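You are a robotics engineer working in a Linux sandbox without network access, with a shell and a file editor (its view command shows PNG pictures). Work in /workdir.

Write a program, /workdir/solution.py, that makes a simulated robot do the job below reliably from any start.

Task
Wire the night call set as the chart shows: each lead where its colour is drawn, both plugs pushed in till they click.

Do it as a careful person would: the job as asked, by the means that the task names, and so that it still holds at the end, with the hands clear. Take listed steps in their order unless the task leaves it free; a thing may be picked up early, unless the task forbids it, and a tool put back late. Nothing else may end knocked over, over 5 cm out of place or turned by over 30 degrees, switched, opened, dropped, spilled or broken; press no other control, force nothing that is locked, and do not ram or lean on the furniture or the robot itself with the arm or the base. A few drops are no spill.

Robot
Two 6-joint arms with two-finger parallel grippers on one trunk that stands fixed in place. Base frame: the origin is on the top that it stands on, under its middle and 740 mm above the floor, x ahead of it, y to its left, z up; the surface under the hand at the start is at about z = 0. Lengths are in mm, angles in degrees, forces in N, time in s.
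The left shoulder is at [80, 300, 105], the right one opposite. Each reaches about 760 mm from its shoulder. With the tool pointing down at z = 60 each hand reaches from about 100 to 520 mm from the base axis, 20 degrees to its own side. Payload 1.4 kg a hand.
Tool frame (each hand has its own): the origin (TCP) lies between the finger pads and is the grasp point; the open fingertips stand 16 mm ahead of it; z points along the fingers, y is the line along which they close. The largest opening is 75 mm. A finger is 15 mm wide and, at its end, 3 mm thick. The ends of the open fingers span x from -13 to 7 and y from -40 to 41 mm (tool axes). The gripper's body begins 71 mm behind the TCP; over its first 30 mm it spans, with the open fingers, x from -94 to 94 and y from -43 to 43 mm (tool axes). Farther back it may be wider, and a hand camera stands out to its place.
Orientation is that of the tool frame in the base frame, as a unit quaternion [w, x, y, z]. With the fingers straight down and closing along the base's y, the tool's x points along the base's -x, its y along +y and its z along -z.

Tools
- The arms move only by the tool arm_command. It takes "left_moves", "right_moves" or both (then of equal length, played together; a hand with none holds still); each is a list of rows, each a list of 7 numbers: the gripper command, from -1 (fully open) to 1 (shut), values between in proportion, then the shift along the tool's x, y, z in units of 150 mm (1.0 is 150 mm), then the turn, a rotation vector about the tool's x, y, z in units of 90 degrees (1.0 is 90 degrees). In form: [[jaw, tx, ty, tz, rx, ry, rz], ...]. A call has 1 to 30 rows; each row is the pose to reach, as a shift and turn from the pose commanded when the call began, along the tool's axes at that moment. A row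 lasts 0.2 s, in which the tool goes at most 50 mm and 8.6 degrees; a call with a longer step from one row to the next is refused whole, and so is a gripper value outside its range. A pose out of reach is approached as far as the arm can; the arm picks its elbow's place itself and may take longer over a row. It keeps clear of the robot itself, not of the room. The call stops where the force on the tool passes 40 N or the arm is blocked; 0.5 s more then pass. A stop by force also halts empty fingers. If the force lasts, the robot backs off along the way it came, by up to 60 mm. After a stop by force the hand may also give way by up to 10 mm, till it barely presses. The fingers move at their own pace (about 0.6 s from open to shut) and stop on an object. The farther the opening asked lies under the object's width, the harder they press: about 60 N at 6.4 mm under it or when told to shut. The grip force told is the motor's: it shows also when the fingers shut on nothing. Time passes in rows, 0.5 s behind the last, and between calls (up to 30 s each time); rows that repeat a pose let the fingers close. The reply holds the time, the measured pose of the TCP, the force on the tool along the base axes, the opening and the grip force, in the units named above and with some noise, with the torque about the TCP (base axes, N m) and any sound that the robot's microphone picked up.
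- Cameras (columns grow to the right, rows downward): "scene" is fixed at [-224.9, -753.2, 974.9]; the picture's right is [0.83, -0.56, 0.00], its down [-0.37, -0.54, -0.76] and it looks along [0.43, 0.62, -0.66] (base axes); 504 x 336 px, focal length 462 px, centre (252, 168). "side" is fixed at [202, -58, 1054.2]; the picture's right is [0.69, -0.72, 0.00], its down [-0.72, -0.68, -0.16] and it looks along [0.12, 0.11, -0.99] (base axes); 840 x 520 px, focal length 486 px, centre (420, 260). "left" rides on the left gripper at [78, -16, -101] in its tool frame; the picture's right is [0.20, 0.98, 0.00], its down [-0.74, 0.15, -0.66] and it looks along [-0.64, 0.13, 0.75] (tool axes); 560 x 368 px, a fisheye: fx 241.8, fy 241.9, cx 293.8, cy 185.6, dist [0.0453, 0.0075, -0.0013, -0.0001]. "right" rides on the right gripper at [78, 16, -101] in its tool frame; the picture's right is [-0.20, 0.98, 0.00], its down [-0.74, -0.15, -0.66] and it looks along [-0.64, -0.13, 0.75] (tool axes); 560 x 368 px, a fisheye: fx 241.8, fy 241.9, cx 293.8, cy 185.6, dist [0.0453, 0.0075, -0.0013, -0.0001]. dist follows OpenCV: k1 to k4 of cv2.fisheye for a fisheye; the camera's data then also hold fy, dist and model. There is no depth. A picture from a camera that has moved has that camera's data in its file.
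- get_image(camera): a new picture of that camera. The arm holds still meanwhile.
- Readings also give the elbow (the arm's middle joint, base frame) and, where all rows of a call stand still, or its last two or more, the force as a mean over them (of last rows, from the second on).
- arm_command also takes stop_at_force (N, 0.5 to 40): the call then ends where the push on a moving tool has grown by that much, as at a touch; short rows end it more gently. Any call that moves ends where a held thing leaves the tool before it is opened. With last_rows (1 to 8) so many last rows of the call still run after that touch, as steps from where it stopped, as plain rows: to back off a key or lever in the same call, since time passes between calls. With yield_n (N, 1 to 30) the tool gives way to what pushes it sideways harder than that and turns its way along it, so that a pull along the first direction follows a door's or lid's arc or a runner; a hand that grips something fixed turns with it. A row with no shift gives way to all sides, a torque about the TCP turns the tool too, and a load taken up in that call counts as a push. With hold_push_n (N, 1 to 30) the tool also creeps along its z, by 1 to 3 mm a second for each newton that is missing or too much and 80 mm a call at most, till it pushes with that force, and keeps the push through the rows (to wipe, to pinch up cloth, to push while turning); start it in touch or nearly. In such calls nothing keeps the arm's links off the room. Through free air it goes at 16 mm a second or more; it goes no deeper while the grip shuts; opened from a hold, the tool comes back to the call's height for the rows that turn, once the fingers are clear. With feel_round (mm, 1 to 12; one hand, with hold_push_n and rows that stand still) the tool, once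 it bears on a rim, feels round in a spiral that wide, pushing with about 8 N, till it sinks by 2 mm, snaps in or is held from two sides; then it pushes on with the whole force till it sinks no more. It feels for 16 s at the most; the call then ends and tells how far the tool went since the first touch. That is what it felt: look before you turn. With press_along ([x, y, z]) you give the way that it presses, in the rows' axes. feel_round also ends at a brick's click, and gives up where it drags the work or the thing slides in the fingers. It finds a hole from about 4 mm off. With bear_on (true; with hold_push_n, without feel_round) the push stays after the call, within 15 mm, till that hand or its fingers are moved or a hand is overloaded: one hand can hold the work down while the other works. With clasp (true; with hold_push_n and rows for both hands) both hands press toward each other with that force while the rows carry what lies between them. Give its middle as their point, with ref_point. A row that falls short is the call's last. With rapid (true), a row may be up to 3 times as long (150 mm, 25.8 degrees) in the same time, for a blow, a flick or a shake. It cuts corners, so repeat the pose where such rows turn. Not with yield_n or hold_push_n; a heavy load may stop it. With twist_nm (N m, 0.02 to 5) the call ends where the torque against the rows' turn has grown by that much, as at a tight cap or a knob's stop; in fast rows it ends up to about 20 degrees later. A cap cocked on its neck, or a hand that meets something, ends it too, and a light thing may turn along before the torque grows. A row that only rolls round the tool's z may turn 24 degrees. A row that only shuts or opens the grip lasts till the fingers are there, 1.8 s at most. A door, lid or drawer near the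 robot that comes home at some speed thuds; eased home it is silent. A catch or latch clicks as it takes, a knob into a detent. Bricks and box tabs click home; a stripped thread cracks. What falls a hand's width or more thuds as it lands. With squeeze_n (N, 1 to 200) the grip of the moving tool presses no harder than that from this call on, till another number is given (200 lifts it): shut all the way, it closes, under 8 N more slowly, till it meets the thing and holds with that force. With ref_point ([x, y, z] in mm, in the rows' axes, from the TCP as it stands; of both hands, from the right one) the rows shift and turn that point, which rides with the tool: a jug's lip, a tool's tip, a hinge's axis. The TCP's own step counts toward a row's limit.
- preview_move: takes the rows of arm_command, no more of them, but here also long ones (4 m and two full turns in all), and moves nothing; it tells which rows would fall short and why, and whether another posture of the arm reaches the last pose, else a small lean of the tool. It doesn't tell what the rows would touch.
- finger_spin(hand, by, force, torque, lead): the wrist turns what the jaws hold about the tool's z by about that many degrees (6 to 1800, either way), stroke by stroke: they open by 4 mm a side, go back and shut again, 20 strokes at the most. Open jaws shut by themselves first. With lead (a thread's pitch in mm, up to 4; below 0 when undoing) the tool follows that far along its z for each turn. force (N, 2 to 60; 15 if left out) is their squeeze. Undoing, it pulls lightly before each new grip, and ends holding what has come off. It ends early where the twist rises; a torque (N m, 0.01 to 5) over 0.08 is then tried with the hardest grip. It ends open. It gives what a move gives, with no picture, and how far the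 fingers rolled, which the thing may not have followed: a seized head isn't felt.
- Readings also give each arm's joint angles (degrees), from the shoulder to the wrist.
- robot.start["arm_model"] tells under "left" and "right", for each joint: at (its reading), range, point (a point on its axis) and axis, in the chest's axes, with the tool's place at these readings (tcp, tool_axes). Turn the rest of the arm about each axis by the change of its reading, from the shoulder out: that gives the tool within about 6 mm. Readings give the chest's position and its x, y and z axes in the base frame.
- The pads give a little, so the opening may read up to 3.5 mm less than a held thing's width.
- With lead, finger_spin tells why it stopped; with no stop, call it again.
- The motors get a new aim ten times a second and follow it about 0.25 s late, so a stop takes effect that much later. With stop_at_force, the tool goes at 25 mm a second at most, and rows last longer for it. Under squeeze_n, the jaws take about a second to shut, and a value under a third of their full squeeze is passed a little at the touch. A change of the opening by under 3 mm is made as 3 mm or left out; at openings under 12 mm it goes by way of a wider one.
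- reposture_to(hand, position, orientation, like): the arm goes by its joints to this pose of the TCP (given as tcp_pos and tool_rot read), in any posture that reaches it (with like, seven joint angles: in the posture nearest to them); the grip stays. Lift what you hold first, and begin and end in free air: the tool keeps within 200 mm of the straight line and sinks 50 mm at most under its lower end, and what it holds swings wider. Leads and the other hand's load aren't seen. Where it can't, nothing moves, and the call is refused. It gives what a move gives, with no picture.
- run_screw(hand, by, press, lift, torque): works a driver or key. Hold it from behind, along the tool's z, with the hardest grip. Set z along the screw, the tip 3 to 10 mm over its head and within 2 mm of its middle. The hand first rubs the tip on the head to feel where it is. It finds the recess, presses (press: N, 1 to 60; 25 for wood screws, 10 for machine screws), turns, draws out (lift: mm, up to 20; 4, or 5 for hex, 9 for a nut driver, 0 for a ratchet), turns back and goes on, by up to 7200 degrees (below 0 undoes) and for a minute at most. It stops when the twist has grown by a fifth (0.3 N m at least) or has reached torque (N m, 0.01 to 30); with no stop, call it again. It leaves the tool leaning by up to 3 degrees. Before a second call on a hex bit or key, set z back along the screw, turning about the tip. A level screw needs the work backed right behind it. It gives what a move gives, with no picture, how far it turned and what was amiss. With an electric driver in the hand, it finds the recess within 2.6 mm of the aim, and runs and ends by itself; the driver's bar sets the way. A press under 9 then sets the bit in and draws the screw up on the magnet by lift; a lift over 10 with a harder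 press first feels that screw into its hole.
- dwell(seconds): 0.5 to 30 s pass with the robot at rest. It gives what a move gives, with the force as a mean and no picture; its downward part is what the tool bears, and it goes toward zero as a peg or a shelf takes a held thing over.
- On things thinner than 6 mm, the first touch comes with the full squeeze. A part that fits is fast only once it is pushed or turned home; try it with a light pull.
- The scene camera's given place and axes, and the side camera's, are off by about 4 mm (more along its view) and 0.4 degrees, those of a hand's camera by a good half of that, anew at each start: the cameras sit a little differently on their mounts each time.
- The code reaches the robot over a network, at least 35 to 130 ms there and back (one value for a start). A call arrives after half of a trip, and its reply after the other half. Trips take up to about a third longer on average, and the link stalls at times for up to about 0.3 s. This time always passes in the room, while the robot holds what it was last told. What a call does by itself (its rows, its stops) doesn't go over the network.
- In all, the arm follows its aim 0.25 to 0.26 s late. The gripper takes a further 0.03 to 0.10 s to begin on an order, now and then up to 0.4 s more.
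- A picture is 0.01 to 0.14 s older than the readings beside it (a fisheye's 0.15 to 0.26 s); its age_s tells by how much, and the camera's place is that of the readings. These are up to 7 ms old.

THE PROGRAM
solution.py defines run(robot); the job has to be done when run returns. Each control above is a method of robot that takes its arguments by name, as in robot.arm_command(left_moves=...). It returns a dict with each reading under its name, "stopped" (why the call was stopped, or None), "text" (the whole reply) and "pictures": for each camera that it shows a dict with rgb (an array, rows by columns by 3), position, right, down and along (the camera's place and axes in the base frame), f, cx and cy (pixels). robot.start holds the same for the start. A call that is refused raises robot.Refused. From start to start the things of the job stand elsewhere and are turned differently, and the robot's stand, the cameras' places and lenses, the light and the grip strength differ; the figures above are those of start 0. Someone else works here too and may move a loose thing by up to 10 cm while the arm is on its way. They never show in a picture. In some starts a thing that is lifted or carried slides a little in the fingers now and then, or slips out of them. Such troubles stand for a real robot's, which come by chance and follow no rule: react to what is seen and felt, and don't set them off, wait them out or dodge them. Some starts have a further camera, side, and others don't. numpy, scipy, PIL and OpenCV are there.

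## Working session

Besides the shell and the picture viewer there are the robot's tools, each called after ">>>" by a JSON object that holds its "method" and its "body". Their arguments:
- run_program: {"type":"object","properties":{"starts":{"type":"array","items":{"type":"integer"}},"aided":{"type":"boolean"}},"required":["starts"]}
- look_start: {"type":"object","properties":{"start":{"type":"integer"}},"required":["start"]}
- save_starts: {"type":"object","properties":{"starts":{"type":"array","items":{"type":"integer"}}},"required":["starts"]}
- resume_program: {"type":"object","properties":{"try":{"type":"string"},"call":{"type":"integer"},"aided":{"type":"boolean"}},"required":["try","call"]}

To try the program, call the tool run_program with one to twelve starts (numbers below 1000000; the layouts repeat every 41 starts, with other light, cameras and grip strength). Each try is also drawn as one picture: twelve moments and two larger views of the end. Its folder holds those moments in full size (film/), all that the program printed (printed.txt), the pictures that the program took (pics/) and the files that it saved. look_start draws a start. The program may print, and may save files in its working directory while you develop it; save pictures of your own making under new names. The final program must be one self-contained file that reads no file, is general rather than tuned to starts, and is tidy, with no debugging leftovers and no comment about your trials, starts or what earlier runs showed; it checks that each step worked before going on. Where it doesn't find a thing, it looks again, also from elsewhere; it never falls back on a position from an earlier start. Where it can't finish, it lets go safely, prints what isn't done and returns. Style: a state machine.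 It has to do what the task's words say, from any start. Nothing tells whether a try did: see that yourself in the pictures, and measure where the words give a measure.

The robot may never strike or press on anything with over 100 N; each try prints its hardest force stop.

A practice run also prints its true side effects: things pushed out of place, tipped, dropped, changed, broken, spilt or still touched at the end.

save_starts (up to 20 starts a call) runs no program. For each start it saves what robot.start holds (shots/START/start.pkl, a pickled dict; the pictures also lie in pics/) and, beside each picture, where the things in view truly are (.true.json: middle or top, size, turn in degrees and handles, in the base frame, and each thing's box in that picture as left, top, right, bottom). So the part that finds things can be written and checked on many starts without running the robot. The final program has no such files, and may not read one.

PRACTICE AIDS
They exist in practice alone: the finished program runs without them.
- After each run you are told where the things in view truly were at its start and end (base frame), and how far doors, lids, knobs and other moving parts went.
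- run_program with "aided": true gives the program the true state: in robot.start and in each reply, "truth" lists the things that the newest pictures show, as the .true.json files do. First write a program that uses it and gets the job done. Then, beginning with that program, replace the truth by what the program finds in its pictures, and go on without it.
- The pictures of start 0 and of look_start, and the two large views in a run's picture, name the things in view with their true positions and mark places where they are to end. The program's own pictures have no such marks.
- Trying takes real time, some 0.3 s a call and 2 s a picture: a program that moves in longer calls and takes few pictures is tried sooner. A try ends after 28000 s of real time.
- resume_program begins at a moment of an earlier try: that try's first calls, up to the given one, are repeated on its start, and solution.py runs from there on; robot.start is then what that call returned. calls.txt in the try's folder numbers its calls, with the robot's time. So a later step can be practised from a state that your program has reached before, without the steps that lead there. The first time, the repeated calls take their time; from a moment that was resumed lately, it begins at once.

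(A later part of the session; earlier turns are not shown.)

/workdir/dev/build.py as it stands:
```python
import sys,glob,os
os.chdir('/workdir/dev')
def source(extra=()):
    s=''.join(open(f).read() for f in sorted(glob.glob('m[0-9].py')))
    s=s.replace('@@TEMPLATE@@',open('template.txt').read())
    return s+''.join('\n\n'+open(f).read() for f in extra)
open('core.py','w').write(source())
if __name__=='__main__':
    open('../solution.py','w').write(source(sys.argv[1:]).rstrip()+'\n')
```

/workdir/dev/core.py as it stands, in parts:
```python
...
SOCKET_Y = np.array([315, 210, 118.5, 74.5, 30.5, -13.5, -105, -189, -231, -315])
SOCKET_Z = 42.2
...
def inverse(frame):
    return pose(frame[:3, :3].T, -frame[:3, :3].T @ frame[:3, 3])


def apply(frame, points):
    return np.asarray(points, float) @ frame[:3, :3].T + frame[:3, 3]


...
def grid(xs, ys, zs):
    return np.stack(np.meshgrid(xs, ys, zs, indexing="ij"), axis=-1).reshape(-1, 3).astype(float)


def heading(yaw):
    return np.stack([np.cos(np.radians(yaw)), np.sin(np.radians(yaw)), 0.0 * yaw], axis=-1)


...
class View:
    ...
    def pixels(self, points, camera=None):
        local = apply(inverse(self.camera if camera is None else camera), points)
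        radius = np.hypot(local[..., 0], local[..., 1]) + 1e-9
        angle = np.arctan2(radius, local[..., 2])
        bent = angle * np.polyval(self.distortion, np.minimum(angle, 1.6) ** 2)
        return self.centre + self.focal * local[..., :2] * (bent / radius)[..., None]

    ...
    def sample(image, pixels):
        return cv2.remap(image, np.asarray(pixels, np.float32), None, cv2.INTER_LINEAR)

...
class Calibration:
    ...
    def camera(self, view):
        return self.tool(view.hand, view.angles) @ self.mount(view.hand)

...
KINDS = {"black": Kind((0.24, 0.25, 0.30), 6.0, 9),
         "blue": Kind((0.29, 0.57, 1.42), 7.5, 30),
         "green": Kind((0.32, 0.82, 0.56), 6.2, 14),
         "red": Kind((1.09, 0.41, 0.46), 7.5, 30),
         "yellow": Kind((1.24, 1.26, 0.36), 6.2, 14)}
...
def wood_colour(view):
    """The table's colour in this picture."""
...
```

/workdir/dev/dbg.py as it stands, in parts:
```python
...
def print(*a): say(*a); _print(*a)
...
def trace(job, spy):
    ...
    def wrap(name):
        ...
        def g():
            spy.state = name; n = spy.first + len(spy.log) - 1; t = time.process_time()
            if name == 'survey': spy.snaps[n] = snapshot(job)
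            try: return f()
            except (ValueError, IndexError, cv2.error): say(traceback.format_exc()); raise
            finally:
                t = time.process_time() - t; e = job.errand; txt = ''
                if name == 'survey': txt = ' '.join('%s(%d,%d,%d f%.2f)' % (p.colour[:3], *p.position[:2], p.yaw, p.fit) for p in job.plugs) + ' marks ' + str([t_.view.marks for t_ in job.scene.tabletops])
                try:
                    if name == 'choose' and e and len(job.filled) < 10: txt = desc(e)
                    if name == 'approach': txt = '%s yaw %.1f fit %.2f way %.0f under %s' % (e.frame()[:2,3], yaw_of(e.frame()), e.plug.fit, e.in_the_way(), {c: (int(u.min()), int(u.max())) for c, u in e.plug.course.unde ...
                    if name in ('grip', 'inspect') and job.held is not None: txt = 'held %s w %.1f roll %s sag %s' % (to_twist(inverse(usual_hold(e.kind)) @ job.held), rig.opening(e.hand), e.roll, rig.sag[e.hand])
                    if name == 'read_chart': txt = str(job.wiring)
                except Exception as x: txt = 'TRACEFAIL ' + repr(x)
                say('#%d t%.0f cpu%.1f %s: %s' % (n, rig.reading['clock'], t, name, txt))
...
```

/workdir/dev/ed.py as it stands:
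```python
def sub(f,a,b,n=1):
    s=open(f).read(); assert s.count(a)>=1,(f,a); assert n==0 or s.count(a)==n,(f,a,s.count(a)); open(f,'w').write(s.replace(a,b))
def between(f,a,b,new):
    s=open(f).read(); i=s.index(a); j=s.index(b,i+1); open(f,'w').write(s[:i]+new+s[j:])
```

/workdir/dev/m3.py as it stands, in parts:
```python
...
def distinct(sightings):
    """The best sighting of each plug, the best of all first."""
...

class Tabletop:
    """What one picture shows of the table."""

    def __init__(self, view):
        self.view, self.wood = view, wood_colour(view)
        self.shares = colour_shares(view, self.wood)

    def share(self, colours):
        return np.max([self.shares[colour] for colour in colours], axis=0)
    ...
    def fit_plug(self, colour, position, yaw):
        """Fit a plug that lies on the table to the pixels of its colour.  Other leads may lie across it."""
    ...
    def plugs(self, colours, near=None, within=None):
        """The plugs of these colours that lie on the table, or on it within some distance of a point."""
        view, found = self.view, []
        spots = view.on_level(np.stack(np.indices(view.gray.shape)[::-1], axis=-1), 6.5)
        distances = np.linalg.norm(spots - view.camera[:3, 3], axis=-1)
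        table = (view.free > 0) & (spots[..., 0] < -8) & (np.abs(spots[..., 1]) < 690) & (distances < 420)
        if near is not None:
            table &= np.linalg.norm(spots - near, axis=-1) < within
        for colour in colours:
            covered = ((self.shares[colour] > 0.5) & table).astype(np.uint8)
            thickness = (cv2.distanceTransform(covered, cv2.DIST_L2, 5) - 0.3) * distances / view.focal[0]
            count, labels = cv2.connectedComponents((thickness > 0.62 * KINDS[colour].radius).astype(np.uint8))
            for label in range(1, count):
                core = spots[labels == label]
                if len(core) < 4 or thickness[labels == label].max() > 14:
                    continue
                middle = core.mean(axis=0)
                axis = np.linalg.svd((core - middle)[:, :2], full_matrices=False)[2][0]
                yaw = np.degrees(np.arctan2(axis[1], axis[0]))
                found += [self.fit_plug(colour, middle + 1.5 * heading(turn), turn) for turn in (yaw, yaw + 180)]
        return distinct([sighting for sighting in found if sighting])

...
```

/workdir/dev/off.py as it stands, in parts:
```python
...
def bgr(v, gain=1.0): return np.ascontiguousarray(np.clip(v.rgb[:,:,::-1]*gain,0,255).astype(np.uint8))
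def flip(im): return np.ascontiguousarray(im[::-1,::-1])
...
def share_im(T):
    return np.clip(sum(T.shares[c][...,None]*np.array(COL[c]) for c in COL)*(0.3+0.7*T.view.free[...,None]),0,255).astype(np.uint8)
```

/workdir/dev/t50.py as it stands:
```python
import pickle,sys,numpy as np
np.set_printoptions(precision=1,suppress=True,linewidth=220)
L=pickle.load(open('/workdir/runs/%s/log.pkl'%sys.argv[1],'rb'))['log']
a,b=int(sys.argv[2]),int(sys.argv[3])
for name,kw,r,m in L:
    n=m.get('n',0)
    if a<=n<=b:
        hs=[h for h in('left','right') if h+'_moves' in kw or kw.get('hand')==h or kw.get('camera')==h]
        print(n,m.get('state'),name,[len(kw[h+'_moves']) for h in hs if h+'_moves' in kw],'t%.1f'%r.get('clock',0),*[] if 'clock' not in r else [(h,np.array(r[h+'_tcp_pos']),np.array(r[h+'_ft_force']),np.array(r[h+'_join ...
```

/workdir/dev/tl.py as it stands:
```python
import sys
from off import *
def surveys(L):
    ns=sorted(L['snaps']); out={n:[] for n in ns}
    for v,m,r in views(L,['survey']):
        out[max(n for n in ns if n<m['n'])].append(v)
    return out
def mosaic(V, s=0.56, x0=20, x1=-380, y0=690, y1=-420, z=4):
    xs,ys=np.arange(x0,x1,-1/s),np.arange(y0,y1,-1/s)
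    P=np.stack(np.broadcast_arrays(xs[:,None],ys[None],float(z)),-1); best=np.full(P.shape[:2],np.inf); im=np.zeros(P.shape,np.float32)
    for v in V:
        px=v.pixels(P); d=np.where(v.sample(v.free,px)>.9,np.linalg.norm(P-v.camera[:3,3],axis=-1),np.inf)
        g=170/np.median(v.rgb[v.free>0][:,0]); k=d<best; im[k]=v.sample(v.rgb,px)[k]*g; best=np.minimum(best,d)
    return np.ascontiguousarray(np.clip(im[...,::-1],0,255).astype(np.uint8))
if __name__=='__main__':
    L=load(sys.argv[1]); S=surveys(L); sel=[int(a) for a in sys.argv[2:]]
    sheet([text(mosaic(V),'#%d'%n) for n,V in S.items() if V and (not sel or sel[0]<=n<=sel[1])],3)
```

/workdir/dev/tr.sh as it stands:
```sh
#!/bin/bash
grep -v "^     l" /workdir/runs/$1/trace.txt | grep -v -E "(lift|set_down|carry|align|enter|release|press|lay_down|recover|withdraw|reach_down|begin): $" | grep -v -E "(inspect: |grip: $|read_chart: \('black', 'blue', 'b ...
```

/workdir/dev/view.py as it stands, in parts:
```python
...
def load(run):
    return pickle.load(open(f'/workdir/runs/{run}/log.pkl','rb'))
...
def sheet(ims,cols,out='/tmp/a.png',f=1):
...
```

```bash
cd /workdir/dev; ls -la ../runs/031_start53/; ./tr.sh 031_start53 s | cut -c1-170 | tail -62
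```

```text
total 308896
drwxr-xr-x  4 agent agent      4096 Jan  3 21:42 .
drwxr-xr-x 76 agent agent      4096 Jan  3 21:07 ..
-rw-r--r--  1 agent agent     27061 Jan  1  1970 calls.txt
drwxr-xr-x  2 agent agent      4096 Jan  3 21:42 film
-rw-r--r--  1 agent agent   1765865 Jan  1  1970 film.png
-rw-r--r--  1 agent agent 314314092 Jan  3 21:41 log.pkl
drwxr-xr-x  2 agent agent     36864 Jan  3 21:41 pics
-rw-r--r--  1 agent agent       939 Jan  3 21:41 printed.txt
-rw-r--r--  1 agent agent    106390 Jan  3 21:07 solution.py
-rw-r--r--  1 agent agent     28100 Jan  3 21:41 trace.txt
#504 choose: right yellow(-126,68,87) way 23 -> (-90,-349,0) other (-90,-281,0)
#504 approach: [-126.3 68.1] yaw 87.3 fit 0.71 way 21 under {'black': (68, 68)}
!! grip: the fingers are shut on 2.9 mm
#513 survey: bla(-60,13,-2) bla(-60,77,-2) gre(-122,428,24) gre(-175,454,12) red(-148,529,36) red(-137,583,18) yel(-122,28,125 f0.78) yel(-129,67,97 f0.77)
#537 choose: right yellow(-129,67,98) -> (-90,-349,0) other (-90,-281,0)
!! reach_down: the fingers are held off the yellow lead
#545 survey: bla(-60,14,-1) bla(-60,77,-2) gre(-122,428,23) gre(-176,453,13) red(-148,528,36) red(-137,582,17) yel(-118,74,97 f0.78) yel(-115,23,-83 f0.73)
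#569 choose: right yellow(-115,23,-83) behind 114 turned 1 -> (-200,-439,-110) other (-90,-281,0)
#569 approach: [-106.7 136.4] yaw -90.7 fit 0.73 under {'black': (-12, -10), 'blue': (86, 120)}
!! approach: the yellow lead isn't where it was
#573 survey: bla(-60,77,-2) bla(-60,13,-1) gre(-121,428,23) gre(-175,453,13) red(-148,529,36) red(-137,582,17) yel(-118,75,98 f0.80) yel(-115,24,-82 f0.71)
#597 choose: right yellow(-115,24,-83) behind 114 turned 1 -> (-200,-439,-110) other (-90,-281,0)
#597 approach: [-106.5 136.9] yaw -89.8 fit 0.71 under {'black': (-12, -8), 'blue': (86, 120)}
!! approach: the yellow lead isn't where it was
#601 survey: bla(-60,77,-2) bla(-60,14,-1) gre(-121,428,24) gre(-176,454,13) red(-148,528,35) red(-138,582,17) yel(-116,56,-83 f0.78) yel(-115,23,-83 f0.73)
#625 choose: left yellow(-115,23,-83) behind 130 -> (-120,-191,0) other (-120,-259,0)
#625 approach: [-25.2 13.2] yaw 173.7 fit 0.73 way 3 under {}
!! approach: the yellow lead isn't where it was
#629 survey: bla(-60,77,-2) bla(-60,14,-1) gre(-121,428,24) gre(-175,453,12) red(-148,528,36) red(-137,582,18) yel(-117,71,92 f0.80) yel(-115,24,-82 f0.73)
#653 choose: right yellow(-117,71,93) way 15 -> (-90,-281,0) other (-90,-349,0)
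!! grip: the fingers are shut on 2.9 mm
#662 survey: bla(-60,78,-3) bla(-60,14,-2) gre(-122,428,23) gre(-175,453,13) red(-148,527,35) red(-137,582,17) yel(-117,73,-99 f0.74) yel(-119,44,96 f0.76)
#686 choose: right yellow(-117,73,-100) behind 74 turned 1 -> (-200,-439,-110) other (-90,-281,0)
#686 approach: [-95.8 143.3] yaw -103.8 fit 0.74 under {'blue': (36, 72)}
!! approach: the yellow lead isn't where it was
#690 survey: bla(-60,78,-2) bla(-60,14,-2) gre(-121,428,24) gre(-176,453,13) red(-148,528,36) red(-137,582,17) yel(-118,77,92 f0.74) yel(-117,36,98 f0.72)
#714 choose: right yellow(-117,36,98) way 39 -> (-90,-349,0) other (-90,-281,0)
#714 approach: [-116.8 39.6] yaw 100.3 fit 0.71 way 28 under {}
!! grip: the fingers are shut on 1.4 mm
#723 survey: bla(-59,78,-3) bla(-59,10,-1) gre(-176,453,13) gre(-122,428,25) red(-149,528,36) red(-138,582,17) yel(-136,15,-113) yel(-104,11,-66)
#738 choose: right yellow(-136,15,-114) behind 138 turned 1 -> (-200,-439,-110) other (-90,-281,0)
#738 approach: [-80.3 140.1] yaw -104.4 fit 0.93 under {'blue': (106, 138)}
!! approach: the yellow lead isn't where it was
#742 survey: bla(-59,78,-2) bla(-59,11,-1) gre(-175,454,12) gre(-122,428,25) red(-148,529,36) red(-137,582,17) yel(-136,15,-114) yel(-104,11,-66)
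#757 choose: right yellow(-136,15,-114) behind 138 turned 1 -> (-200,-439,-110) other (-90,-281,0)
#757 approach: [-79.6 140. ] yaw -103.5 fit 0.93 under {'blue': (106, 140)}
!! approach: the yellow lead isn't where it was
#761 survey: bla(-59,78,-2) bla(-59,10,-2) gre(-175,453,12) gre(-122,428,26) red(-148,529,36) red(-137,582,18) yel(-136,15,-113) yel(-104,11,-66)
#776 choose: right yellow(-104,11,-66) behind 138 turned 1 -> (-200,-191,110) other (-90,-349,0)
#776 approach: [-140.1 143. ] yaw -95.9 fit 0.93 under {'blue': (96, 126)}
#782 grip: w 2.0
#800 survey: bla(-58,10,-1) bla(-59,82,-10) gre(-175,453,12) gre(-121,428,25) red(-148,529,36) red(-137,582,18) yel(-196,-195,110) yel(-219,-410,-113)
#815 choose: left black(-58,10,-2) -> SOCKET 3 other (-110,300,0)
#850 survey: bla(-174,290,78) gre(-176,453,13) gre(-121,428,24) red(-148,528,36) red(-137,582,18) yel(-196,-195,110) yel(-218,-410,-114)
#865 choose: left black(-174,290,79) way 11 -> SOCKET 0 other 
#865 approach: [-171.9 289. ] yaw 79.6 fit 0.89 way 6 under {}
#896 survey: gre(-175,454,12) gre(-121,428,25) red(-148,529,36) red(-137,582,17) yel(-196,-195,110) yel(-219,-410,-113)
#911 choose: left red(-137,582,18) -> SOCKET 5 other (-110,-105,0)
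#951 survey: gre(-121,428,25) gre(-175,453,13) red(-119,-103,-34) yel(-196,-195,110) yel(-219,-410,-113)
#966 choose: left red(-119,-103,-34) -> SOCKET 6 other 
#997 survey: gre(-176,454,13) gre(-121,428,25) yel(-196,-195,110) yel(-218,-409,-113)
#1012 choose: right yellow(-196,-195,110) -> (-90,-349,0) other (-90,-281,0)
#1036 survey: gre(-121,428,24) gre(-175,453,13) yel(-94,-348,-6) yel(-108,-273,39)
#1051 choose: left green(-175,453,13) -> SOCKET 4 other (-110,-189,0)
#1090 survey: gre(-150,-158,-68) yel(-95,-348,-6) yel(-108,-273,39)
#1105 choose: left green(-150,-158,-69) -> SOCKET 7 other 
#1105 approach: [-150.1 -158.8] yaw -69.0 fit 0.99 under {'red': (74, 118)}
#1132 survey: yel(-94,-349,-6) yel(-108,-273,39)
#1147 choose: 
Not wired: yellow
#1147 finish: 
FILLED [0, 1, 2, 3, 4, 5, 6, 7] troubles 16 rounds 33
```

```bash
cd /workdir/dev; ./tr.sh 031_start45 | cut -c1-150; echo; ./tr.sh 031_start57 | cut -c1-150 | head -24
```

```text
#19 choose: left black(-100,43,-12) -> (-130,557,18) other (-109,492,18)
#58 choose: right red(-104,195,20) -> (-116,-371,-6) other (-123,-438,-6)
#97 choose: right blue(-199,-72,13) -> SOCKET 2 other (-110,210,0)
 !! heard: thud
!! carry: INJECTED drop at [-190.1 141.2 178. ]
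#135 choose: left blue(-130,193,41) -> SOCKET 2 other (-110,210,0)
!! INJECTED half
#197 choose: left blue(-24,118,0) way -1 -> SOCKET 2 other 
!! INJECTED half
#247 choose: left blue(-24,118,0) way -1 -> SOCKET 2 other 
#277 choose: right blue(-148,208,90) -> SOCKET 2 other (-110,210,0)
#330 choose: left blue(-117,217,37) -> SOCKET 1 other 
!! align: INJECTED drop at [-74.4 216.6 46.8]
#368 choose: left blue(-55,211,11) way 17 -> SOCKET 1 other 
#368 approach: [-55.6 211.5] yaw 9.8 fit 0.98 way 15 under {}
!! carry: INJECTED drop at [-83.1 203. 129.6]
#399 choose: right blue(-46,214,4) behind 114 -> (-110,210,0) other 
#405 grip: w 0.7
#430 choose: left blue(-93,217,17) -> SOCKET 1 other 
#478 choose: left green(-97,349,-22) -> (-94,453,7) other (-85,386,7)
#517 choose: left green(-98,453,2) -> (-94,453,7) other (-85,386,7)
#556 choose: left black(-132,553,17) -> SOCKET 0 other (-85,59,0)
!! INJECTED half
#616 choose: left black(-100,91,-44) -> SOCKET 3 other (-85,315,0)
#616 approach: [-100.1 91.6] yaw -45.2 fit 0.97 under {'blue': (130, 138)}
!! lift: the left hand is held back
#656 choose: left black(-96,94,-15) -> SOCKET 3 other (-85,315,0)
#656 approach: [-95.9 94.9] yaw -16.2 fit 0.83 under {'blue': (136, 144)}
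!! lift: the left hand is held back
#696 choose: left black(-99,95,11) -> SOCKET 3 other (-85,315,0)
!! lift: the left hand is held back
#736 choose: left black(-102,95,14) -> SOCKET 3 other (-85,315,0)
!! lift: the left hand is held back
#776 choose: left black(-102,96,16) -> SOCKET 3 other (-85,315,0)
!! lift: the left hand is held back
#816 choose: left black(-106,92,16) -> SOCKET 0 other (-85,44,0)
!! lift: the left hand is held back
#856 choose: left black(-108,91,16) -> SOCKET 3 other (-85,315,0)
 !! heard: pop
#909 choose: left black(-61,342,11) -> SOCKET 0 other 
#909 approach: [-62.1 342.8] yaw 10.3 fit 0.97 under {'blue': (174, 180)}
#950 choose: right red(-118,-370,-18) -> SOCKET 5 other (-110,-105,0)
!! carry: the right hand is held back
#993 choose: right red(-108,-16,1) -> SOCKET 5 other (-110,-105,0)
#1049 choose: right red(-116,-122,-38) -> SOCKET 6 other 
#1097 choose: right yellow(-85,-302,-19) -> (-90,-349,0) other (-90,-281,0)
 !! stopped in row 1 (right hand): the force on the tool passed its limit at 40 N (the readings are from after the stop); the commanded pose is now th
#1138 choose: left green(-102,451,-9) -> SOCKET 4 other (-110,-174,0)
#1192 choose: left green(-155,-139,-58) -> SOCKET 7 other 
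#1239 choose: right yellow(-89,-349,1) -> SOCKET 9 other (-110,-231,0)
#1289 choose: right yellow(-141,-197,49) -> SOCKET 8 other 
#1334 choose: 
All five leads are wired as the chart shows.
#1334 finish: 
FILLED [0, 1, 2, 3, 4, 5, 6, 7, 8, 9] troubles 11 rounds 31

#19 choose: left green(-68,216,15) -> (-127,498,12) other (-112,431,12)
#58 choose: right red(-121,85,26) -> (-90,-393,-1) other (-89,-326,-1)
#97 choose: left black(-88,-48,25) -> (-90,364,0) other (-90,296,0)
#137 choose: left blue(-197,-100,20) way 3 -> SOCKET 1 other (-110,118,0)
#137 approach: [-196.3 -100.5] yaw 19.7 fit 0.98 way 3 under {}
 !! heard: thud
!! carry: INJECTED drop at [-182.4 178.4 178.6]
#175 choose: left blue(-159,196,-28) -> SOCKET 1 other (-110,118,0)
#221 choose: left blue(-71,177,-35) -> SOCKET 1 other (-110,118,0)
!! INJECTED half
#281 choose: left blue(-24,210,0) way -1 -> SOCKET 1 other 
#313 choose: left blue(-66,194,-18) -> SOCKET 1 other (-110,118,0)
!! INJECTED half
#377 choose: left blue(-24,210,0) way -1 -> SOCKET 1 other 
#418 choose: left blue(-92,112,-19) -> SOCKET 2 other 
#471 choose: left black(-130,291,-5) -> SOCKET 3 other (-110,315,0)
!! INJECTED half
#529 choose: left black(-17,74,0) way -1 -> SOCKET 3 other 
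#572 choose: left black(-127,290,60) -> SOCKET 0 other 
#617 choose: right red(-116,-345,-6) -> SOCKET 5 other (-110,-105,0)
#678 choose: right red(-106,-115,-26) -> SOCKET 6 other 
#728 choose: right yellow(-147,-218,-23) -> (-90,-281,0) other (-90,-349,0)
#767 choose: left green(-127,495,12) -> SOCKET 4 other (-110,-189,0)
#820 choose: left green(-132,-150,-51) -> SOCKET 7 other 
```

```bash
cd /workdir/dev; sed -n '/^#377 .*choose/,/^#418 .*choose/p' ../runs/031_start57/trace.txt | cut -c1-130; echo; sed -n '/^#556 .*choose/,/^#616 .*choose/p' ../runs/031_start45/trace.txt | cut -c1-300; echo;  sed -n '/^#1097 .*choose/,/^#1138 .*choose/p' ../runs/031_start45/trace.txt | cut -c1-200; python3 tl.py 031_start53 0 810
```

```text
#377 t528 cpu0.0 choose: left blue(-24,210,0) behind 0 turned 0 skew 0 way -1 -> SOCKET 1 other 
#377 t538 cpu0.1 regrip: 
     look withdraw marks 16 tip [19.1 -0.1 -0.9] turn [-38.    0.6   0.1] [(array([ 5. , -3.3,  0.2]), 0)]
     lean 14.1 -3 -> 19.6 askew [ 0.  -0.6  0.2] e 3.8 Fx 5 
     lean 14.6 -6 -> 18.5 askew [ 0.  -0.5  0.4] e 7.3 Fx 7 
     lean 13.5 -9 -> 16.0 askew [ 0.  -0.1  0.2] e 9.9 Fx 9 
     lean 11.0 -9 -> -6.5 askew [ 0.   4.6 -0. ] e 6.0 Fx 2 
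     lean -12.0 0 -> -14.0 askew [-0.   1.3  0.2] e 0.4 Fx 3 
#381 t544 cpu0.1 withdraw: 
     look inspect marks 17 tip [  3.  -11.4   3.2] turn [-37.8  -0.9   0. ] [(array([ 5. , -1.6,  0.9]), 7)]
#387 t549 cpu0.1 inspect: held [-2.8 -0.5  0.5  0.  -5.7  0. ] w 13.3 roll -10 sag [-0.   0.3 -0.3  0.2 -0.  -0.1]
     look align marks 19 tip [-5.8 -0.3 -0.6] turn [-10.1   0.3   0.2] [(array([ 7.9, -1.7, -0.1]), 1)]
#391 t551 cpu0.1 align: 
     lean -1.0 1 -> 0.7 askew [ 0.  -0.2  0.2] e 0.9 Fx -3 
     lean 0.0 7 -> 3.2 askew [ 0.  -0.2  0.1] e 8.5 Fx -11 
     lean 5.0 10 -> 14.4 askew [ 0.  -1.8  0.4] e 10.7 Fx -14 
#393 t555 cpu0.0 enter: 
     lean 19.4 10 -> 16.3 askew [-0.   0.2  0.3] e 13.4 Fx -18 
     lean 21.3 13 -> 21.5 askew [-0.   0.2  0.3] e 17.7 Fx -19 
     lean 26.5 13 -> 23.1 askew [-0.   0.3  0.1] e 17.7 Fx -20 
     lean 30.0 0 -> 28.3 askew [-0.   0.8  0.5] e 0.6 Fx -2 CLICK
#396 t562 cpu0.0 press: 
#401 t564 cpu0.0 release: 
#403 t579 cpu4.5 survey: bla(-130,291,-5 f0.99) bla(-91,363,-1 f0.99) blu(-92,112,-19 f0.99) gre(-128,495,12 f0.99) gre(-151,429,2
#418 t579 cpu1.6 choose: left blue(-92,112,-19) behind 0 turned 0 skew 0 way 0 -> SOCKET 2 other 

#556 t760 cpu3.0 choose: left black(-132,553,17) behind 0 turned 0 skew 0 way 0 -> SOCKET 0 other (-85,59,0)
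#556 t769 cpu0.5 approach: [-131.9  553.1] yaw 16.3 fit 0.98 way 0 under {}
#558 t773 cpu0.1 reach_down: 
#562 t775 cpu0.1 grip: held [ 0.1  0.  -0.2  0.  -0.1  0. ] w 10.6 roll -38 sag [-0.   0.1 -0.1 -0.2 -0.1  0.1]
#564 t786 cpu0.1 lift: 
#572 t796 cpu0.3 set_down: 
#574 t801 cpu0.1 carry: 
     look inspect marks 14 tip [ -0.9 -12.8  -1.7] turn [-38.2   0.4   0.3] [(array([11.3, -7.2,  0.5]), -1)]
#578 t806 cpu0.1 inspect: held [ 1.   0.  -0.5  0.  -1.1  0. ] w 10.6 roll -38 sag [-0.   0.1 -0.1 -0.4 -0.1  0.1]
     look align marks 14 tip [-4.   1.1  0.5] turn [-38.1  -0.1   0.2] [(array([10.7, -7. ,  0.5]), -1)]
     look align marks 12 tip [-4.5 -0.6 -0. ] turn [-37.9  -0.1  -0.3] [(array([10.2, -6.4,  0.1]), -1)]
#582 t811 cpu0.1 align: 
     lean -1.0 1 -> 1.4 askew [ 0.  -0.5 -0.2] e 1.6 Fx -3 
     lean 0.0 7 -> 4.0 askew [ 0.  -0.7 -0. ] e 7.5 Fx -8 
     lean 5.0 10 -> 8.8 askew [ 0.  -0.8 -0.2] e 10.7 Fx -16 CLICK
#586 t815 cpu0.0 enter: 
!! INJECTED half
     lean 7.7 0 -> 8.8 askew [ 0.  -0.5 -0.2] e 0.9 Fx -4 CLICK
#589 t816 cpu0.0 press: 
#590 t819 cpu0.0 release: 
#592 t845 cpu7.7 survey: bla(-100,91,-43 f0.97) bla(-336,283,-88 f0.75) gre(-103,451,-8 f0.98) gre(-136,391,-9 f0.99) red(-118,-369,-18 f0.98) red(-149,-415,-17 f0.99) yel(-85,-302,-19 f0.95) yel(-63,-238,-19 f0.95) marks [18, 8, 17, 15, 8, 20, 13, 11, 10, 9, 23, 0, 13, 15, 5, 25]
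#616 t845 cpu1.6 choose: left black(-100,91,-44) behind 0 turned 0 skew 0 way 0 -> SOCKET 3 other (-85,315,0)

#1097 t1485 cpu1.0 choose: right yellow(-85,-302,-19) behind 0 turned 0 skew 0 way 0 -> (-90,-349,0) other (-90,-281,0)
#1097 t1491 cpu0.4 approach: [ -85.6 -302.2] yaw -18.8 fit 0.96 way 0 under {}
#1099 t1495 cpu0.2 reach_down: 
     !! stopped in row 1 (right hand): the force on the tool passed its limit at 40 N (the readings are from after the stop); the commanded pose is now the measured one
#1103 t1498 cpu0.1 grip: held [ 0.4  0.  -1.3  0.  -0.   0. ] w 10.8 roll None sag [ 0.1  0.1 -0.3  0.1  0.1  0.1]
#1107 t1510 cpu0.1 lift: 
#1115 t1517 cpu0.1 set_down: 
#1117 t1522 cpu0.0 lay_down: 
#1121 t1525 cpu0.0 release: 
#1123 t1540 cpu3.6 survey: gre(-102,451,-8 f0.99) gre(-136,391,-9 f0.99) yel(-132,-279,5 f0.97) yel(-89,-350,1 f0.96) marks [9, 20, 17, 14, 18, 8, 10, 9, 13, 10]
#1138 t1540 cpu0.9 choose: left green(-102,451,-9) behind 0 turned 0 skew 0 way 0 -> SOCKET 4 other (-110,-174,0)
```

View /tmp/a.png

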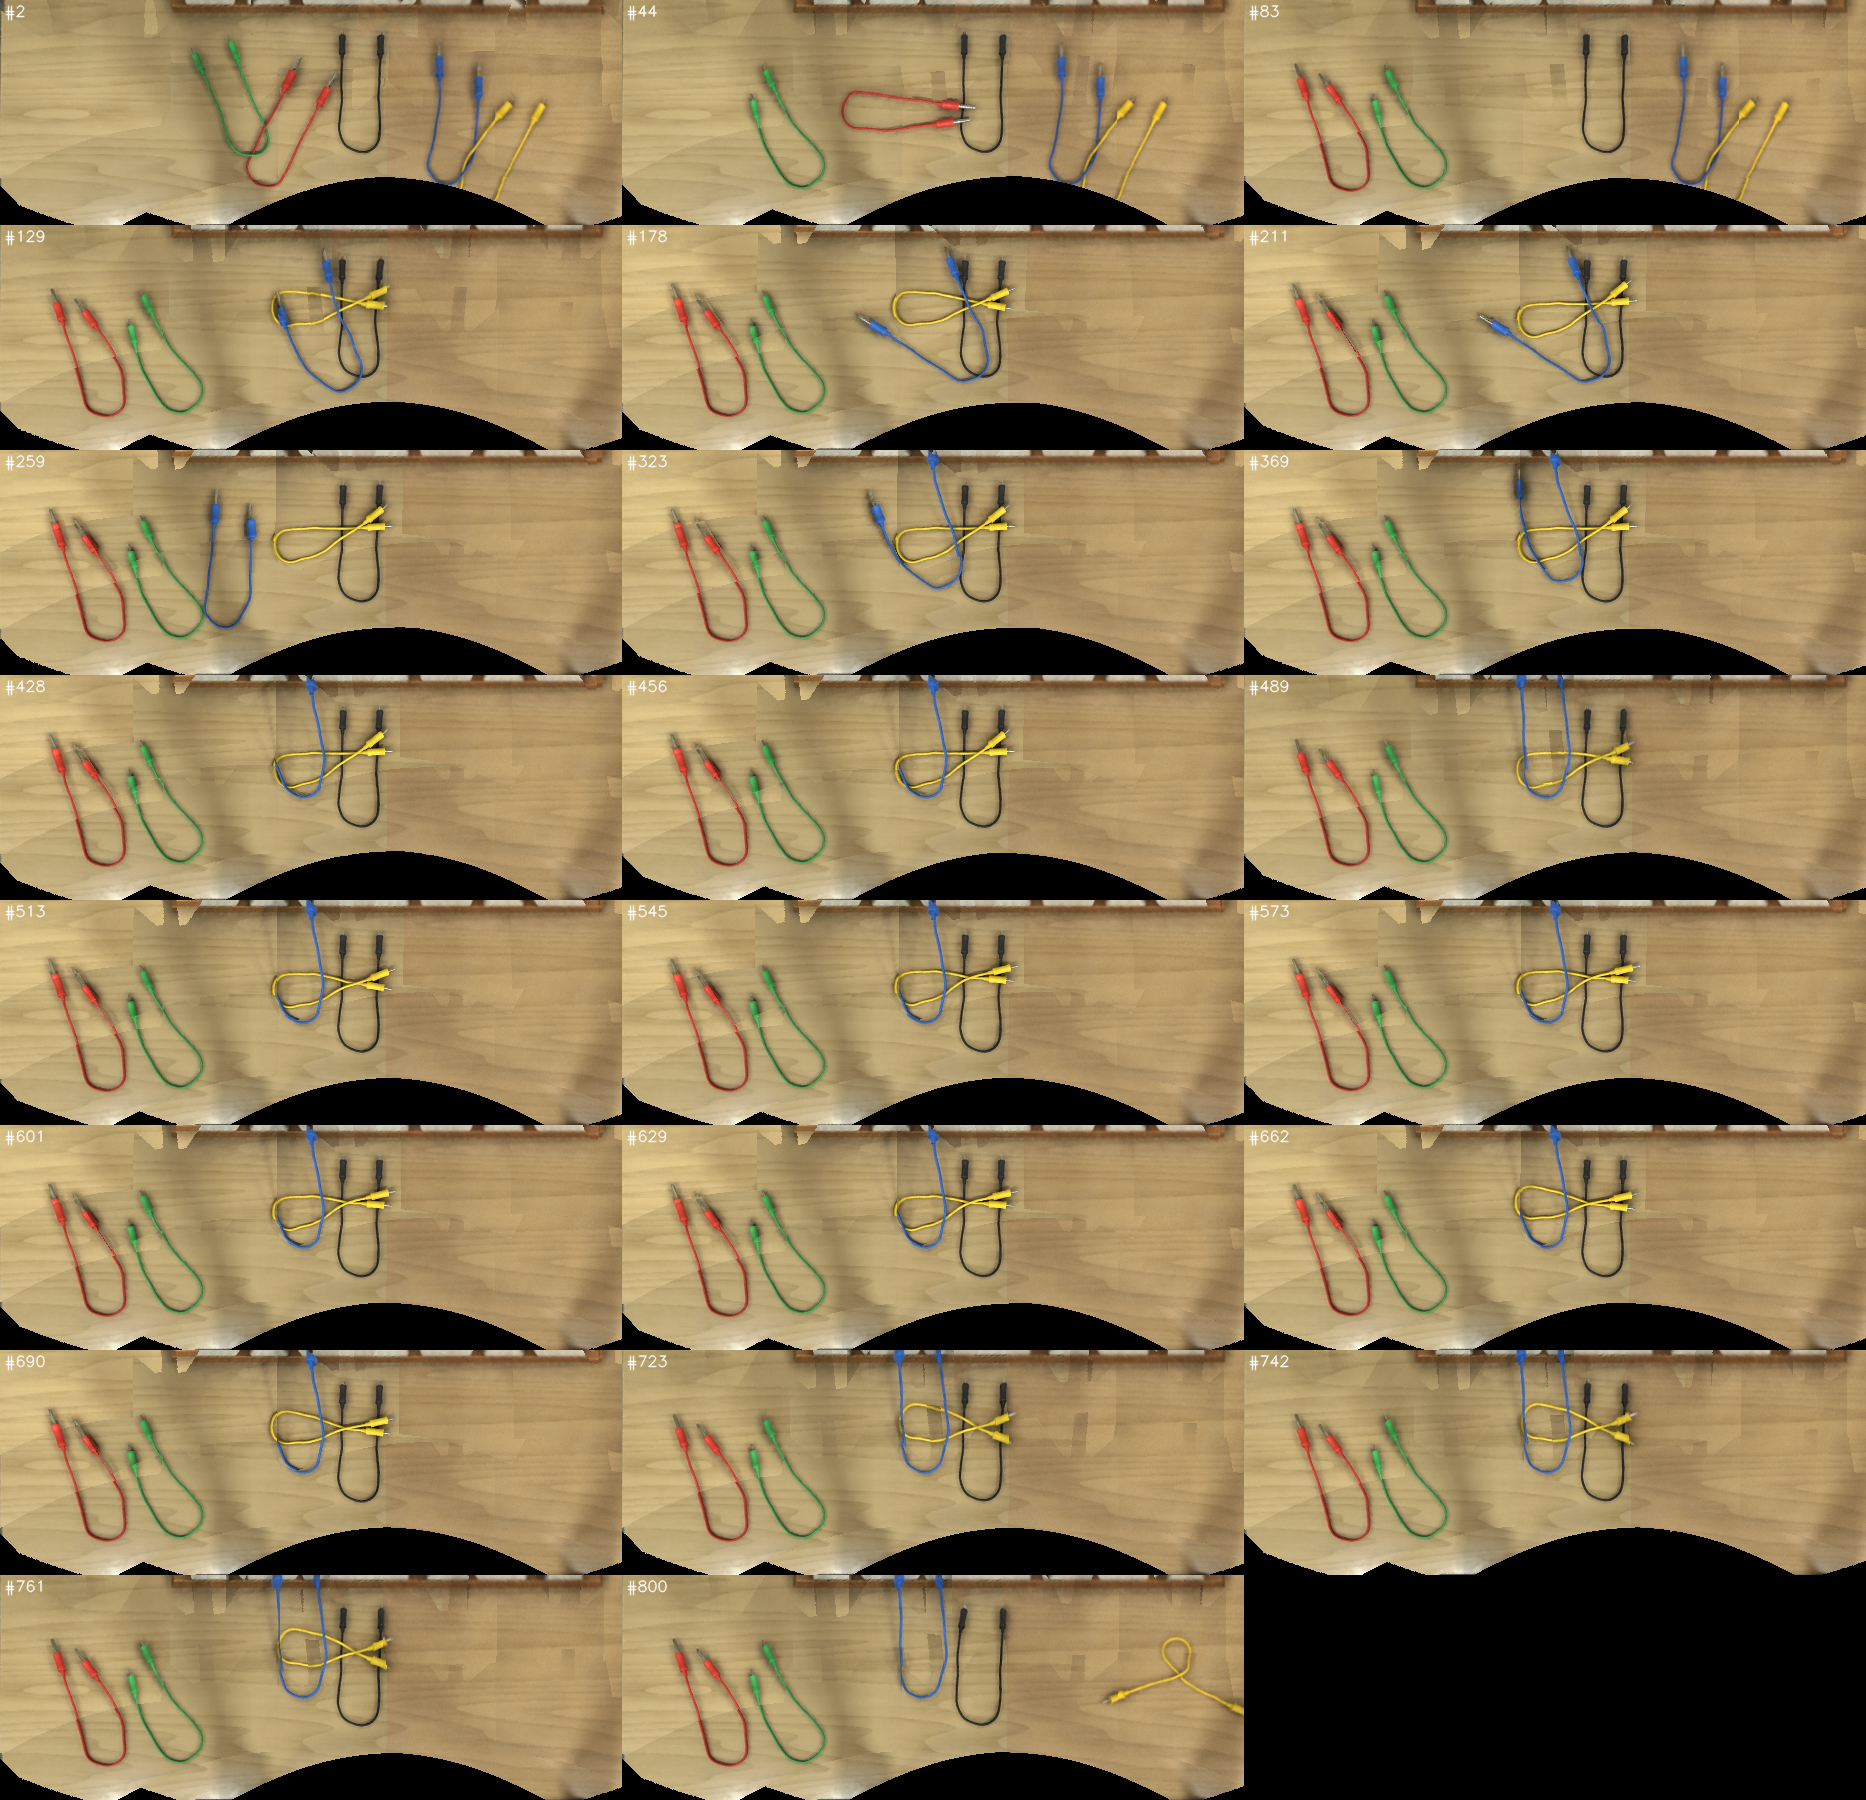

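```bash
cd /workdir/dev; python3 t50.py 031_start45 1100 1107 | cut -c1-220; cat > t63.py <<'E'
import sys
from off import *
from tl import surveys
import pickle
# keep survey views (small subset) and socket statistics
rows=[]
for run in sys.argv[1:]:
    L=load(run); S=surveys(L)
    truth={m['n']:r.get('truth',[]) for _,_,r,m in L['log'][1:]}
    sets={m['n']:m['set'] for _,_,r,m in L['log'][1:] if 'set' in m}
    for n,V in list(S.items())[::2]:
        if not V: continue
        ns=[k for k in sets if n<k<=n+15]; Sp=sets[ns[-1]]
        pts=[(t['name'].split()[0],apply(inverse(Sp),t['centre'])) for k in ns for t in truth[k] if t['name'].endswith('plug')]
        wiring=('black','blue','blue','black','green','red','red','green','yellow','yellow')
        woods=[wood_colour(v) for v in V]
        for s,c in enumerate(wiring):
            there=any(cc==c and p[2]>33 and abs(p[1]-SOCKET_Y[s])<35 and p[0]>-70 for cc,p in pts)
            points=grid(np.arange(-29,-18),[SOCKET_Y[s]],[SOCKET_Z+2])[None]; ms=[]
            for v,w in zip(V,woods):
                px=v.pixels(points)
                if v.sample(v.free,px).min()>0.9 and np.linalg.norm(points-v.camera[:3,3],axis=-1).max()<480:
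                    miss=np.log((np.median(v.sample(v.rgb,px)[0],axis=0)+1)/w/KINDS[c].tint); ms.append(np.linalg.norm(miss-0.5*miss.mean()))
            rows.append((run,n,s,there,sorted(ms)))
    del L,S
pickle.dump(rows,open('/tmp/rows.pkl','wb'))
for s in range(10):
    for there in (True,False):
        R=[r[4] for r in rows if r[2]==s and r[3]==there and r[4]]
        if R: print(s,there,len(R),'views',min(map(len,R)),'min %.2f..%.2f'%(min(r[0] for r in R),max(r[0] for r in R)),'median %.2f..%.2f'%(min(map(np.median,R)),max(map(np.median,R))))
E
python3 t63.py 031_start45 031_start53 031_start57 031_start58 031_start66
```

```text
1100 reach_down arm_command [4] t1492.6 ('right', array([ 328.6, -350.5,   30.6]), array([-0.4,  0. ,  3. ]), array([ -7.7, -15.6,   0. , 143.6,  19.1,  97.7,  11. ]), 0.0) 
1101 reach_down arm_command [2] t1493.8 ('right', array([ 328.9, -350.5,   30.7]), array([-1. ,  0.1,  3.1]), array([ -7.7, -15.6,   0. , 143.7,  19. ,  97.7,  11. ]), 23.9) 
1102 reach_down arm_command [4] t1495.2 ('right', array([ 329.8, -350.2,   15.4]), array([-1.9,  0.5,  5.6]), array([ -7.6, -13.4,   0. , 145.9,  14.6,  97.6,  10.7]), 23.9) 
1103 reach_down get_image [] t0.0 
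1104 grip arm_command [2] t1496.3 ('right', array([ 331.4, -350.1,   16.2]), array([-0.1, -0.7, -0.2]), array([ -7.5, -13.4,   0. , 145.9,  14.2,  97.8,  10.8]), 10.8) stopped in row 1 (right hand): the force on the tool
1105 grip reposture_to [] t1497.1 ('right', array([ 331.4, -350.1,   16.2]), array([-0.4, -0.4, -0.4]), array([ -7.5, -13.4,   0. , 145.9,  14.2,  97.7,  10.8]), 10.8) 
1106 grip arm_command [2] t1498.1 ('right', array([ 331.4, -350.1,   16.2]), array([-0.5, -0.4, -0.6]), array([ -7.5, -13.4,   0. , 145.9,  14.2,  97.7,  10.8]), 10.8) 
1107 grip get_image [] t0.0 
0 True 27 views 2 min 0.03..0.15 median 0.12..0.23
0 False 35 views 3 min 0.74..1.34 median 0.98..1.36
1 True 42 views 4 min 0.01..0.05 median 0.05..0.10
1 False 20 views 3 min 1.04..1.09 median 1.06..1.11
2 True 45 views 5 min 0.01..0.05 median 0.03..0.10
2 False 17 views 5 min 1.00..1.05 median 1.02..1.09
3 True 22 views 5 min 0.09..0.21 median 0.14..0.26
3 False 40 views 5 min 0.69..1.34 median 1.18..1.38
4 True 9 views 6 min 0.02..0.07 median 0.07..0.14
4 False 53 views 5 min 0.75..0.97 median 0.90..1.01
5 True 17 views 6 min 0.02..0.07 median 0.05..0.10
5 False 45 views 4 min 0.57..0.71 median 0.93..1.19
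6 True 14 views 4 min 0.01..0.08 median 0.05..0.14
6 False 48 views 4 min 0.57..1.14 median 0.88..1.18
7 True 7 views 4 min 0.03..0.10 median 0.08..0.14
7 False 55 views 4 min 0.67..0.94 median 0.85..1.03
8 True 3 views 5 min 0.10..0.12 median 0.12..0.17
8 False 59 views 3 min 0.84..1.17 median 1.15..1.34
9 True 4 views 3 min 0.10..0.12 median 0.12..0.17
9 False 58 views 3 min 0.88..1.29 median 1.10..1.33
```

```bash
cd /workdir/dev; cat > t64.py <<'E'
import sys,pickle
from off import *
from tl import surveys
out=[]
for run,sel in (('031_start53',(129,178,211,259,428,489,513,545,601,662,690,723)),('031_start45',(592,))):
    L=load(run); S=surveys(L)
    truth={m['n']:r.get('truth',[]) for _,_,r,m in L['log'][1:]}
    sets={m['n']:m['set'] for _,_,r,m in L['log'][1:] if 'set' in m}
    for n in sel:
        ns=[k for k in sets if n<k<=n+15]; Sp=sets[ns[-1]]
        pts={(t['name'].split()[0],)+tuple(np.round(t['centre']).astype(int))+(round(t['yaw']+90),) for k in ns for t in truth[k] if t['name'].endswith('plug')}
        out.append((run,n,S[n][:10],pts))
    del L,S
pickle.dump(out,open('/tmp/cases.pkl','wb'))
E
python3 t64.py; cat > t65.py <<'E'
import pickle,time
from off import *
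for run,n,V,pts in pickle.load(open('/tmp/cases.pkl','rb')):
    seen=[]; T=[Tabletop(v) for v in V]; t=time.time()
    for tt in T: seen=distinct(seen+tt.plugs(KINDS))
    c='yellow' if '53' in run else 'black'
    print(n,'%.1fs'%(time.time()-t),len(seen),' '.join('(%d,%d,%d f%.2f)'%(*p.position[:2],p.yaw,p.fit) for p in seen if p.colour==c),'| true',sorted({(p[1]-475,p[2]-50,p[4]) for p in pts if p[0]==c}).__repr__().replace('np.int64',''))
E
python3 t65.py; python3 - <<'E'
from ed import *
between('m3.py','''            count, labels = cv2.connectedComponents((thickness''','''        return distinct([sighting for sighting in found if sighting])''','''            for core in cores(thickness / KINDS[colour].radius, spots):
                middle = core.mean(axis=0)
                axis = np.linalg.svd((core - middle)[:, :2], full_matrices=False)[2][0]
                yaw = np.degrees(np.arctan2(axis[1], axis[0]))
                found += [self.fit_plug(colour, middle + 1.5 * heading(turn), turn) for turn in (yaw, yaw + 180)]
''')
sub('m3.py','''class Tabletop:''','''def cores(thickness, spots, least=0.62):
    """The spots of each patch that is about as thick as a plug.  A patch too large for one plug is split as well."""
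    count, labels = cv2.connectedComponents((thickness > least).astype(np.uint8))
    for patch in (labels == label for label in range(1, count)):
        if patch.sum() >= 4 and thickness[patch].max() < 2.3:
            yield spots[patch]
            if np.linalg.norm(np.ptp(spots[patch], axis=0)) > 38 and least < 1:
                yield from cores(thickness * patch, spots, least + 0.15)


class Tabletop:''')
E
echo; python3 t65.py
```

```text
129 2.2s 11 (-117,55,-93 f0.81) (-111,31,124 f0.75) | true [((-125), (19), 80), ((-104), (14), 114)]
178 2.2s 11 (-118,60,92 f0.80) (-108,25,-61 f0.75) | true [((-125), (19), 79), ((-104), (14), 113)]
211 2.0s 12 (-121,66,98 f0.75) (-107,31,144 f0.74) | true [((-117), (16), 93), ((-96), (19), 128)]
259 2.0s 11 (-123,68,108 f0.77) (-106,31,144 f0.74) | true [((-117), (16), 92), ((-96), (19), 128)]
428 1.5s 8 (-106,32,139 f0.74) (-122,64,106 f0.73) | true [((-117), (16), 92), ((-96), (19), 128)]
489 1.7s 9 (-120,30,118 f0.77) (-126,68,87 f0.77) | true [((-135), (18), 76), ((-112), (13), 114)]
513 1.6s 9 (-122,28,124 f0.74) (-126,75,76 f0.73) | true [((-135), (17), 79), ((-113), (10), 111)]
545 1.5s 8 (-118,74,97 f0.78) (-112,23,-70 f0.67) | true [((-122), (17), 83), ((-105), (11), 103)]
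601 1.6s 8 (-118,73,92 f0.80) (-112,22,-70 f0.67) | true [((-122), (17), 83), ((-105), (11), 103)]
662 1.6s 8 (-119,44,96 f0.76) (-119,82,94 f0.73) | true [((-127), (19), 81), ((-109), (12), 102)]
690 1.5s 8 (-119,81,94 f0.74) (-117,26,-83 f0.70) | true [((-127), (19), 81), ((-109), (12), 102)]
723 2.1s 10 (-136,15,-113 f0.93) (-104,11,-66 f0.93) (-110,71,-126 f0.79) | true [((-139), (12), 61), ((-105), (9), 109)]
592 1.4s 8 (-100,91,-43 f0.97) (-336,283,-88 f0.75) | true [((-150), (-10), -44), ((-66), (215), -1)]

129 3.1s 12 (-103,17,-61 f0.82) (-117,55,-93 f0.81) (-121,25,-103 f0.73) | true [((-125), (19), 80), ((-104), (14), 114)]
178 3.2s 11 (-103,17,-64 f0.82) (-118,60,92 f0.80) | true [((-125), (19), 79), ((-104), (14), 113)]
211 3.0s 13 (-98,22,127 f0.89) (-121,66,98 f0.75) (-114,24,-90 f0.70) | true [((-117), (16), 93), ((-96), (19), 128)]
259 2.8s 12 (-94,17,-53 f0.84) (-123,68,108 f0.77) (-113,30,-101 f0.67) | true [((-117), (16), 92), ((-96), (19), 128)]
428 2.5s 9 (-95,20,-40 f0.78) (-122,64,106 f0.73) (-114,23,-101 f0.66) | true [((-117), (16), 92), ((-96), (19), 128)]
489 2.8s 10 (-112,16,-64 f0.84) (-126,68,87 f0.77) (-130,23,-106 f0.74) | true [((-135), (18), 76), ((-112), (13), 114)]
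513 2.6s 10 (-128,57,-82 f0.79) (-130,21,-103 f0.71) (-118,21,-55 f0.67) | true [((-135), (17), 79), ((-113), (10), 111)]
545 2.5s 8 (-116,48,-85 f0.86) (-121,77,111 f0.73) | true [((-122), (17), 83), ((-105), (11), 103)]
601 2.6s 8 (-120,77,103 f0.82) (-115,43,-87 f0.79) | true [((-122), (17), 83), ((-105), (11), 103)]
662 2.8s 8 (-119,61,-93 f0.85) (-117,25,-83 f0.70) | true [((-127), (19), 81), ((-109), (12), 102)]
690 2.5s 8 (-118,77,87 f0.84) (-117,26,-83 f0.70) | true [((-127), (19), 81), ((-109), (12), 102)]
723 2.6s 10 (-136,15,-113 f0.93) (-104,11,-66 f0.93) (-110,71,-126 f0.79) | true [((-139), (12), 61), ((-105), (9), 109)]
592 1.5s 8 (-100,91,-43 f0.97) (-336,283,-88 f0.75) | true [((-150), (-10), -44), ((-66), (215), -1)]
```

```bash
cd /workdir/dev; cat > t66.py <<'E'
import pickle
from off import *
ims=[]
for run,n,V,pts in pickle.load(open('/tmp/cases.pkl','rb')):
    if n not in (489,545,592): continue
    P=np.array([-118,40,6.]) if n!=592 else np.array([-336,283,6.])
    for v in sorted([v for v in V if v.sample(v.free,v.pixels(P[None,None]))>0.5],key=lambda v:np.linalg.norm(v.camera[:3,3]-P))[:3]:
        T=Tabletop(v); c=np.clip(np.round(v.pixels(P)).astype(int),[50,30],[510,338]); Z=6
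        for im in (bgr(v),share_im(T)):
            ims.append(flip(cv2.resize(im[c[1]-30:c[1]+30,c[0]-50:c[0]+50],None,fx=3,fy=3,interpolation=cv2.INTER_CUBIC)))
sheet(ims,6)
E
python3 t66.py
```

```text
(no output)
```

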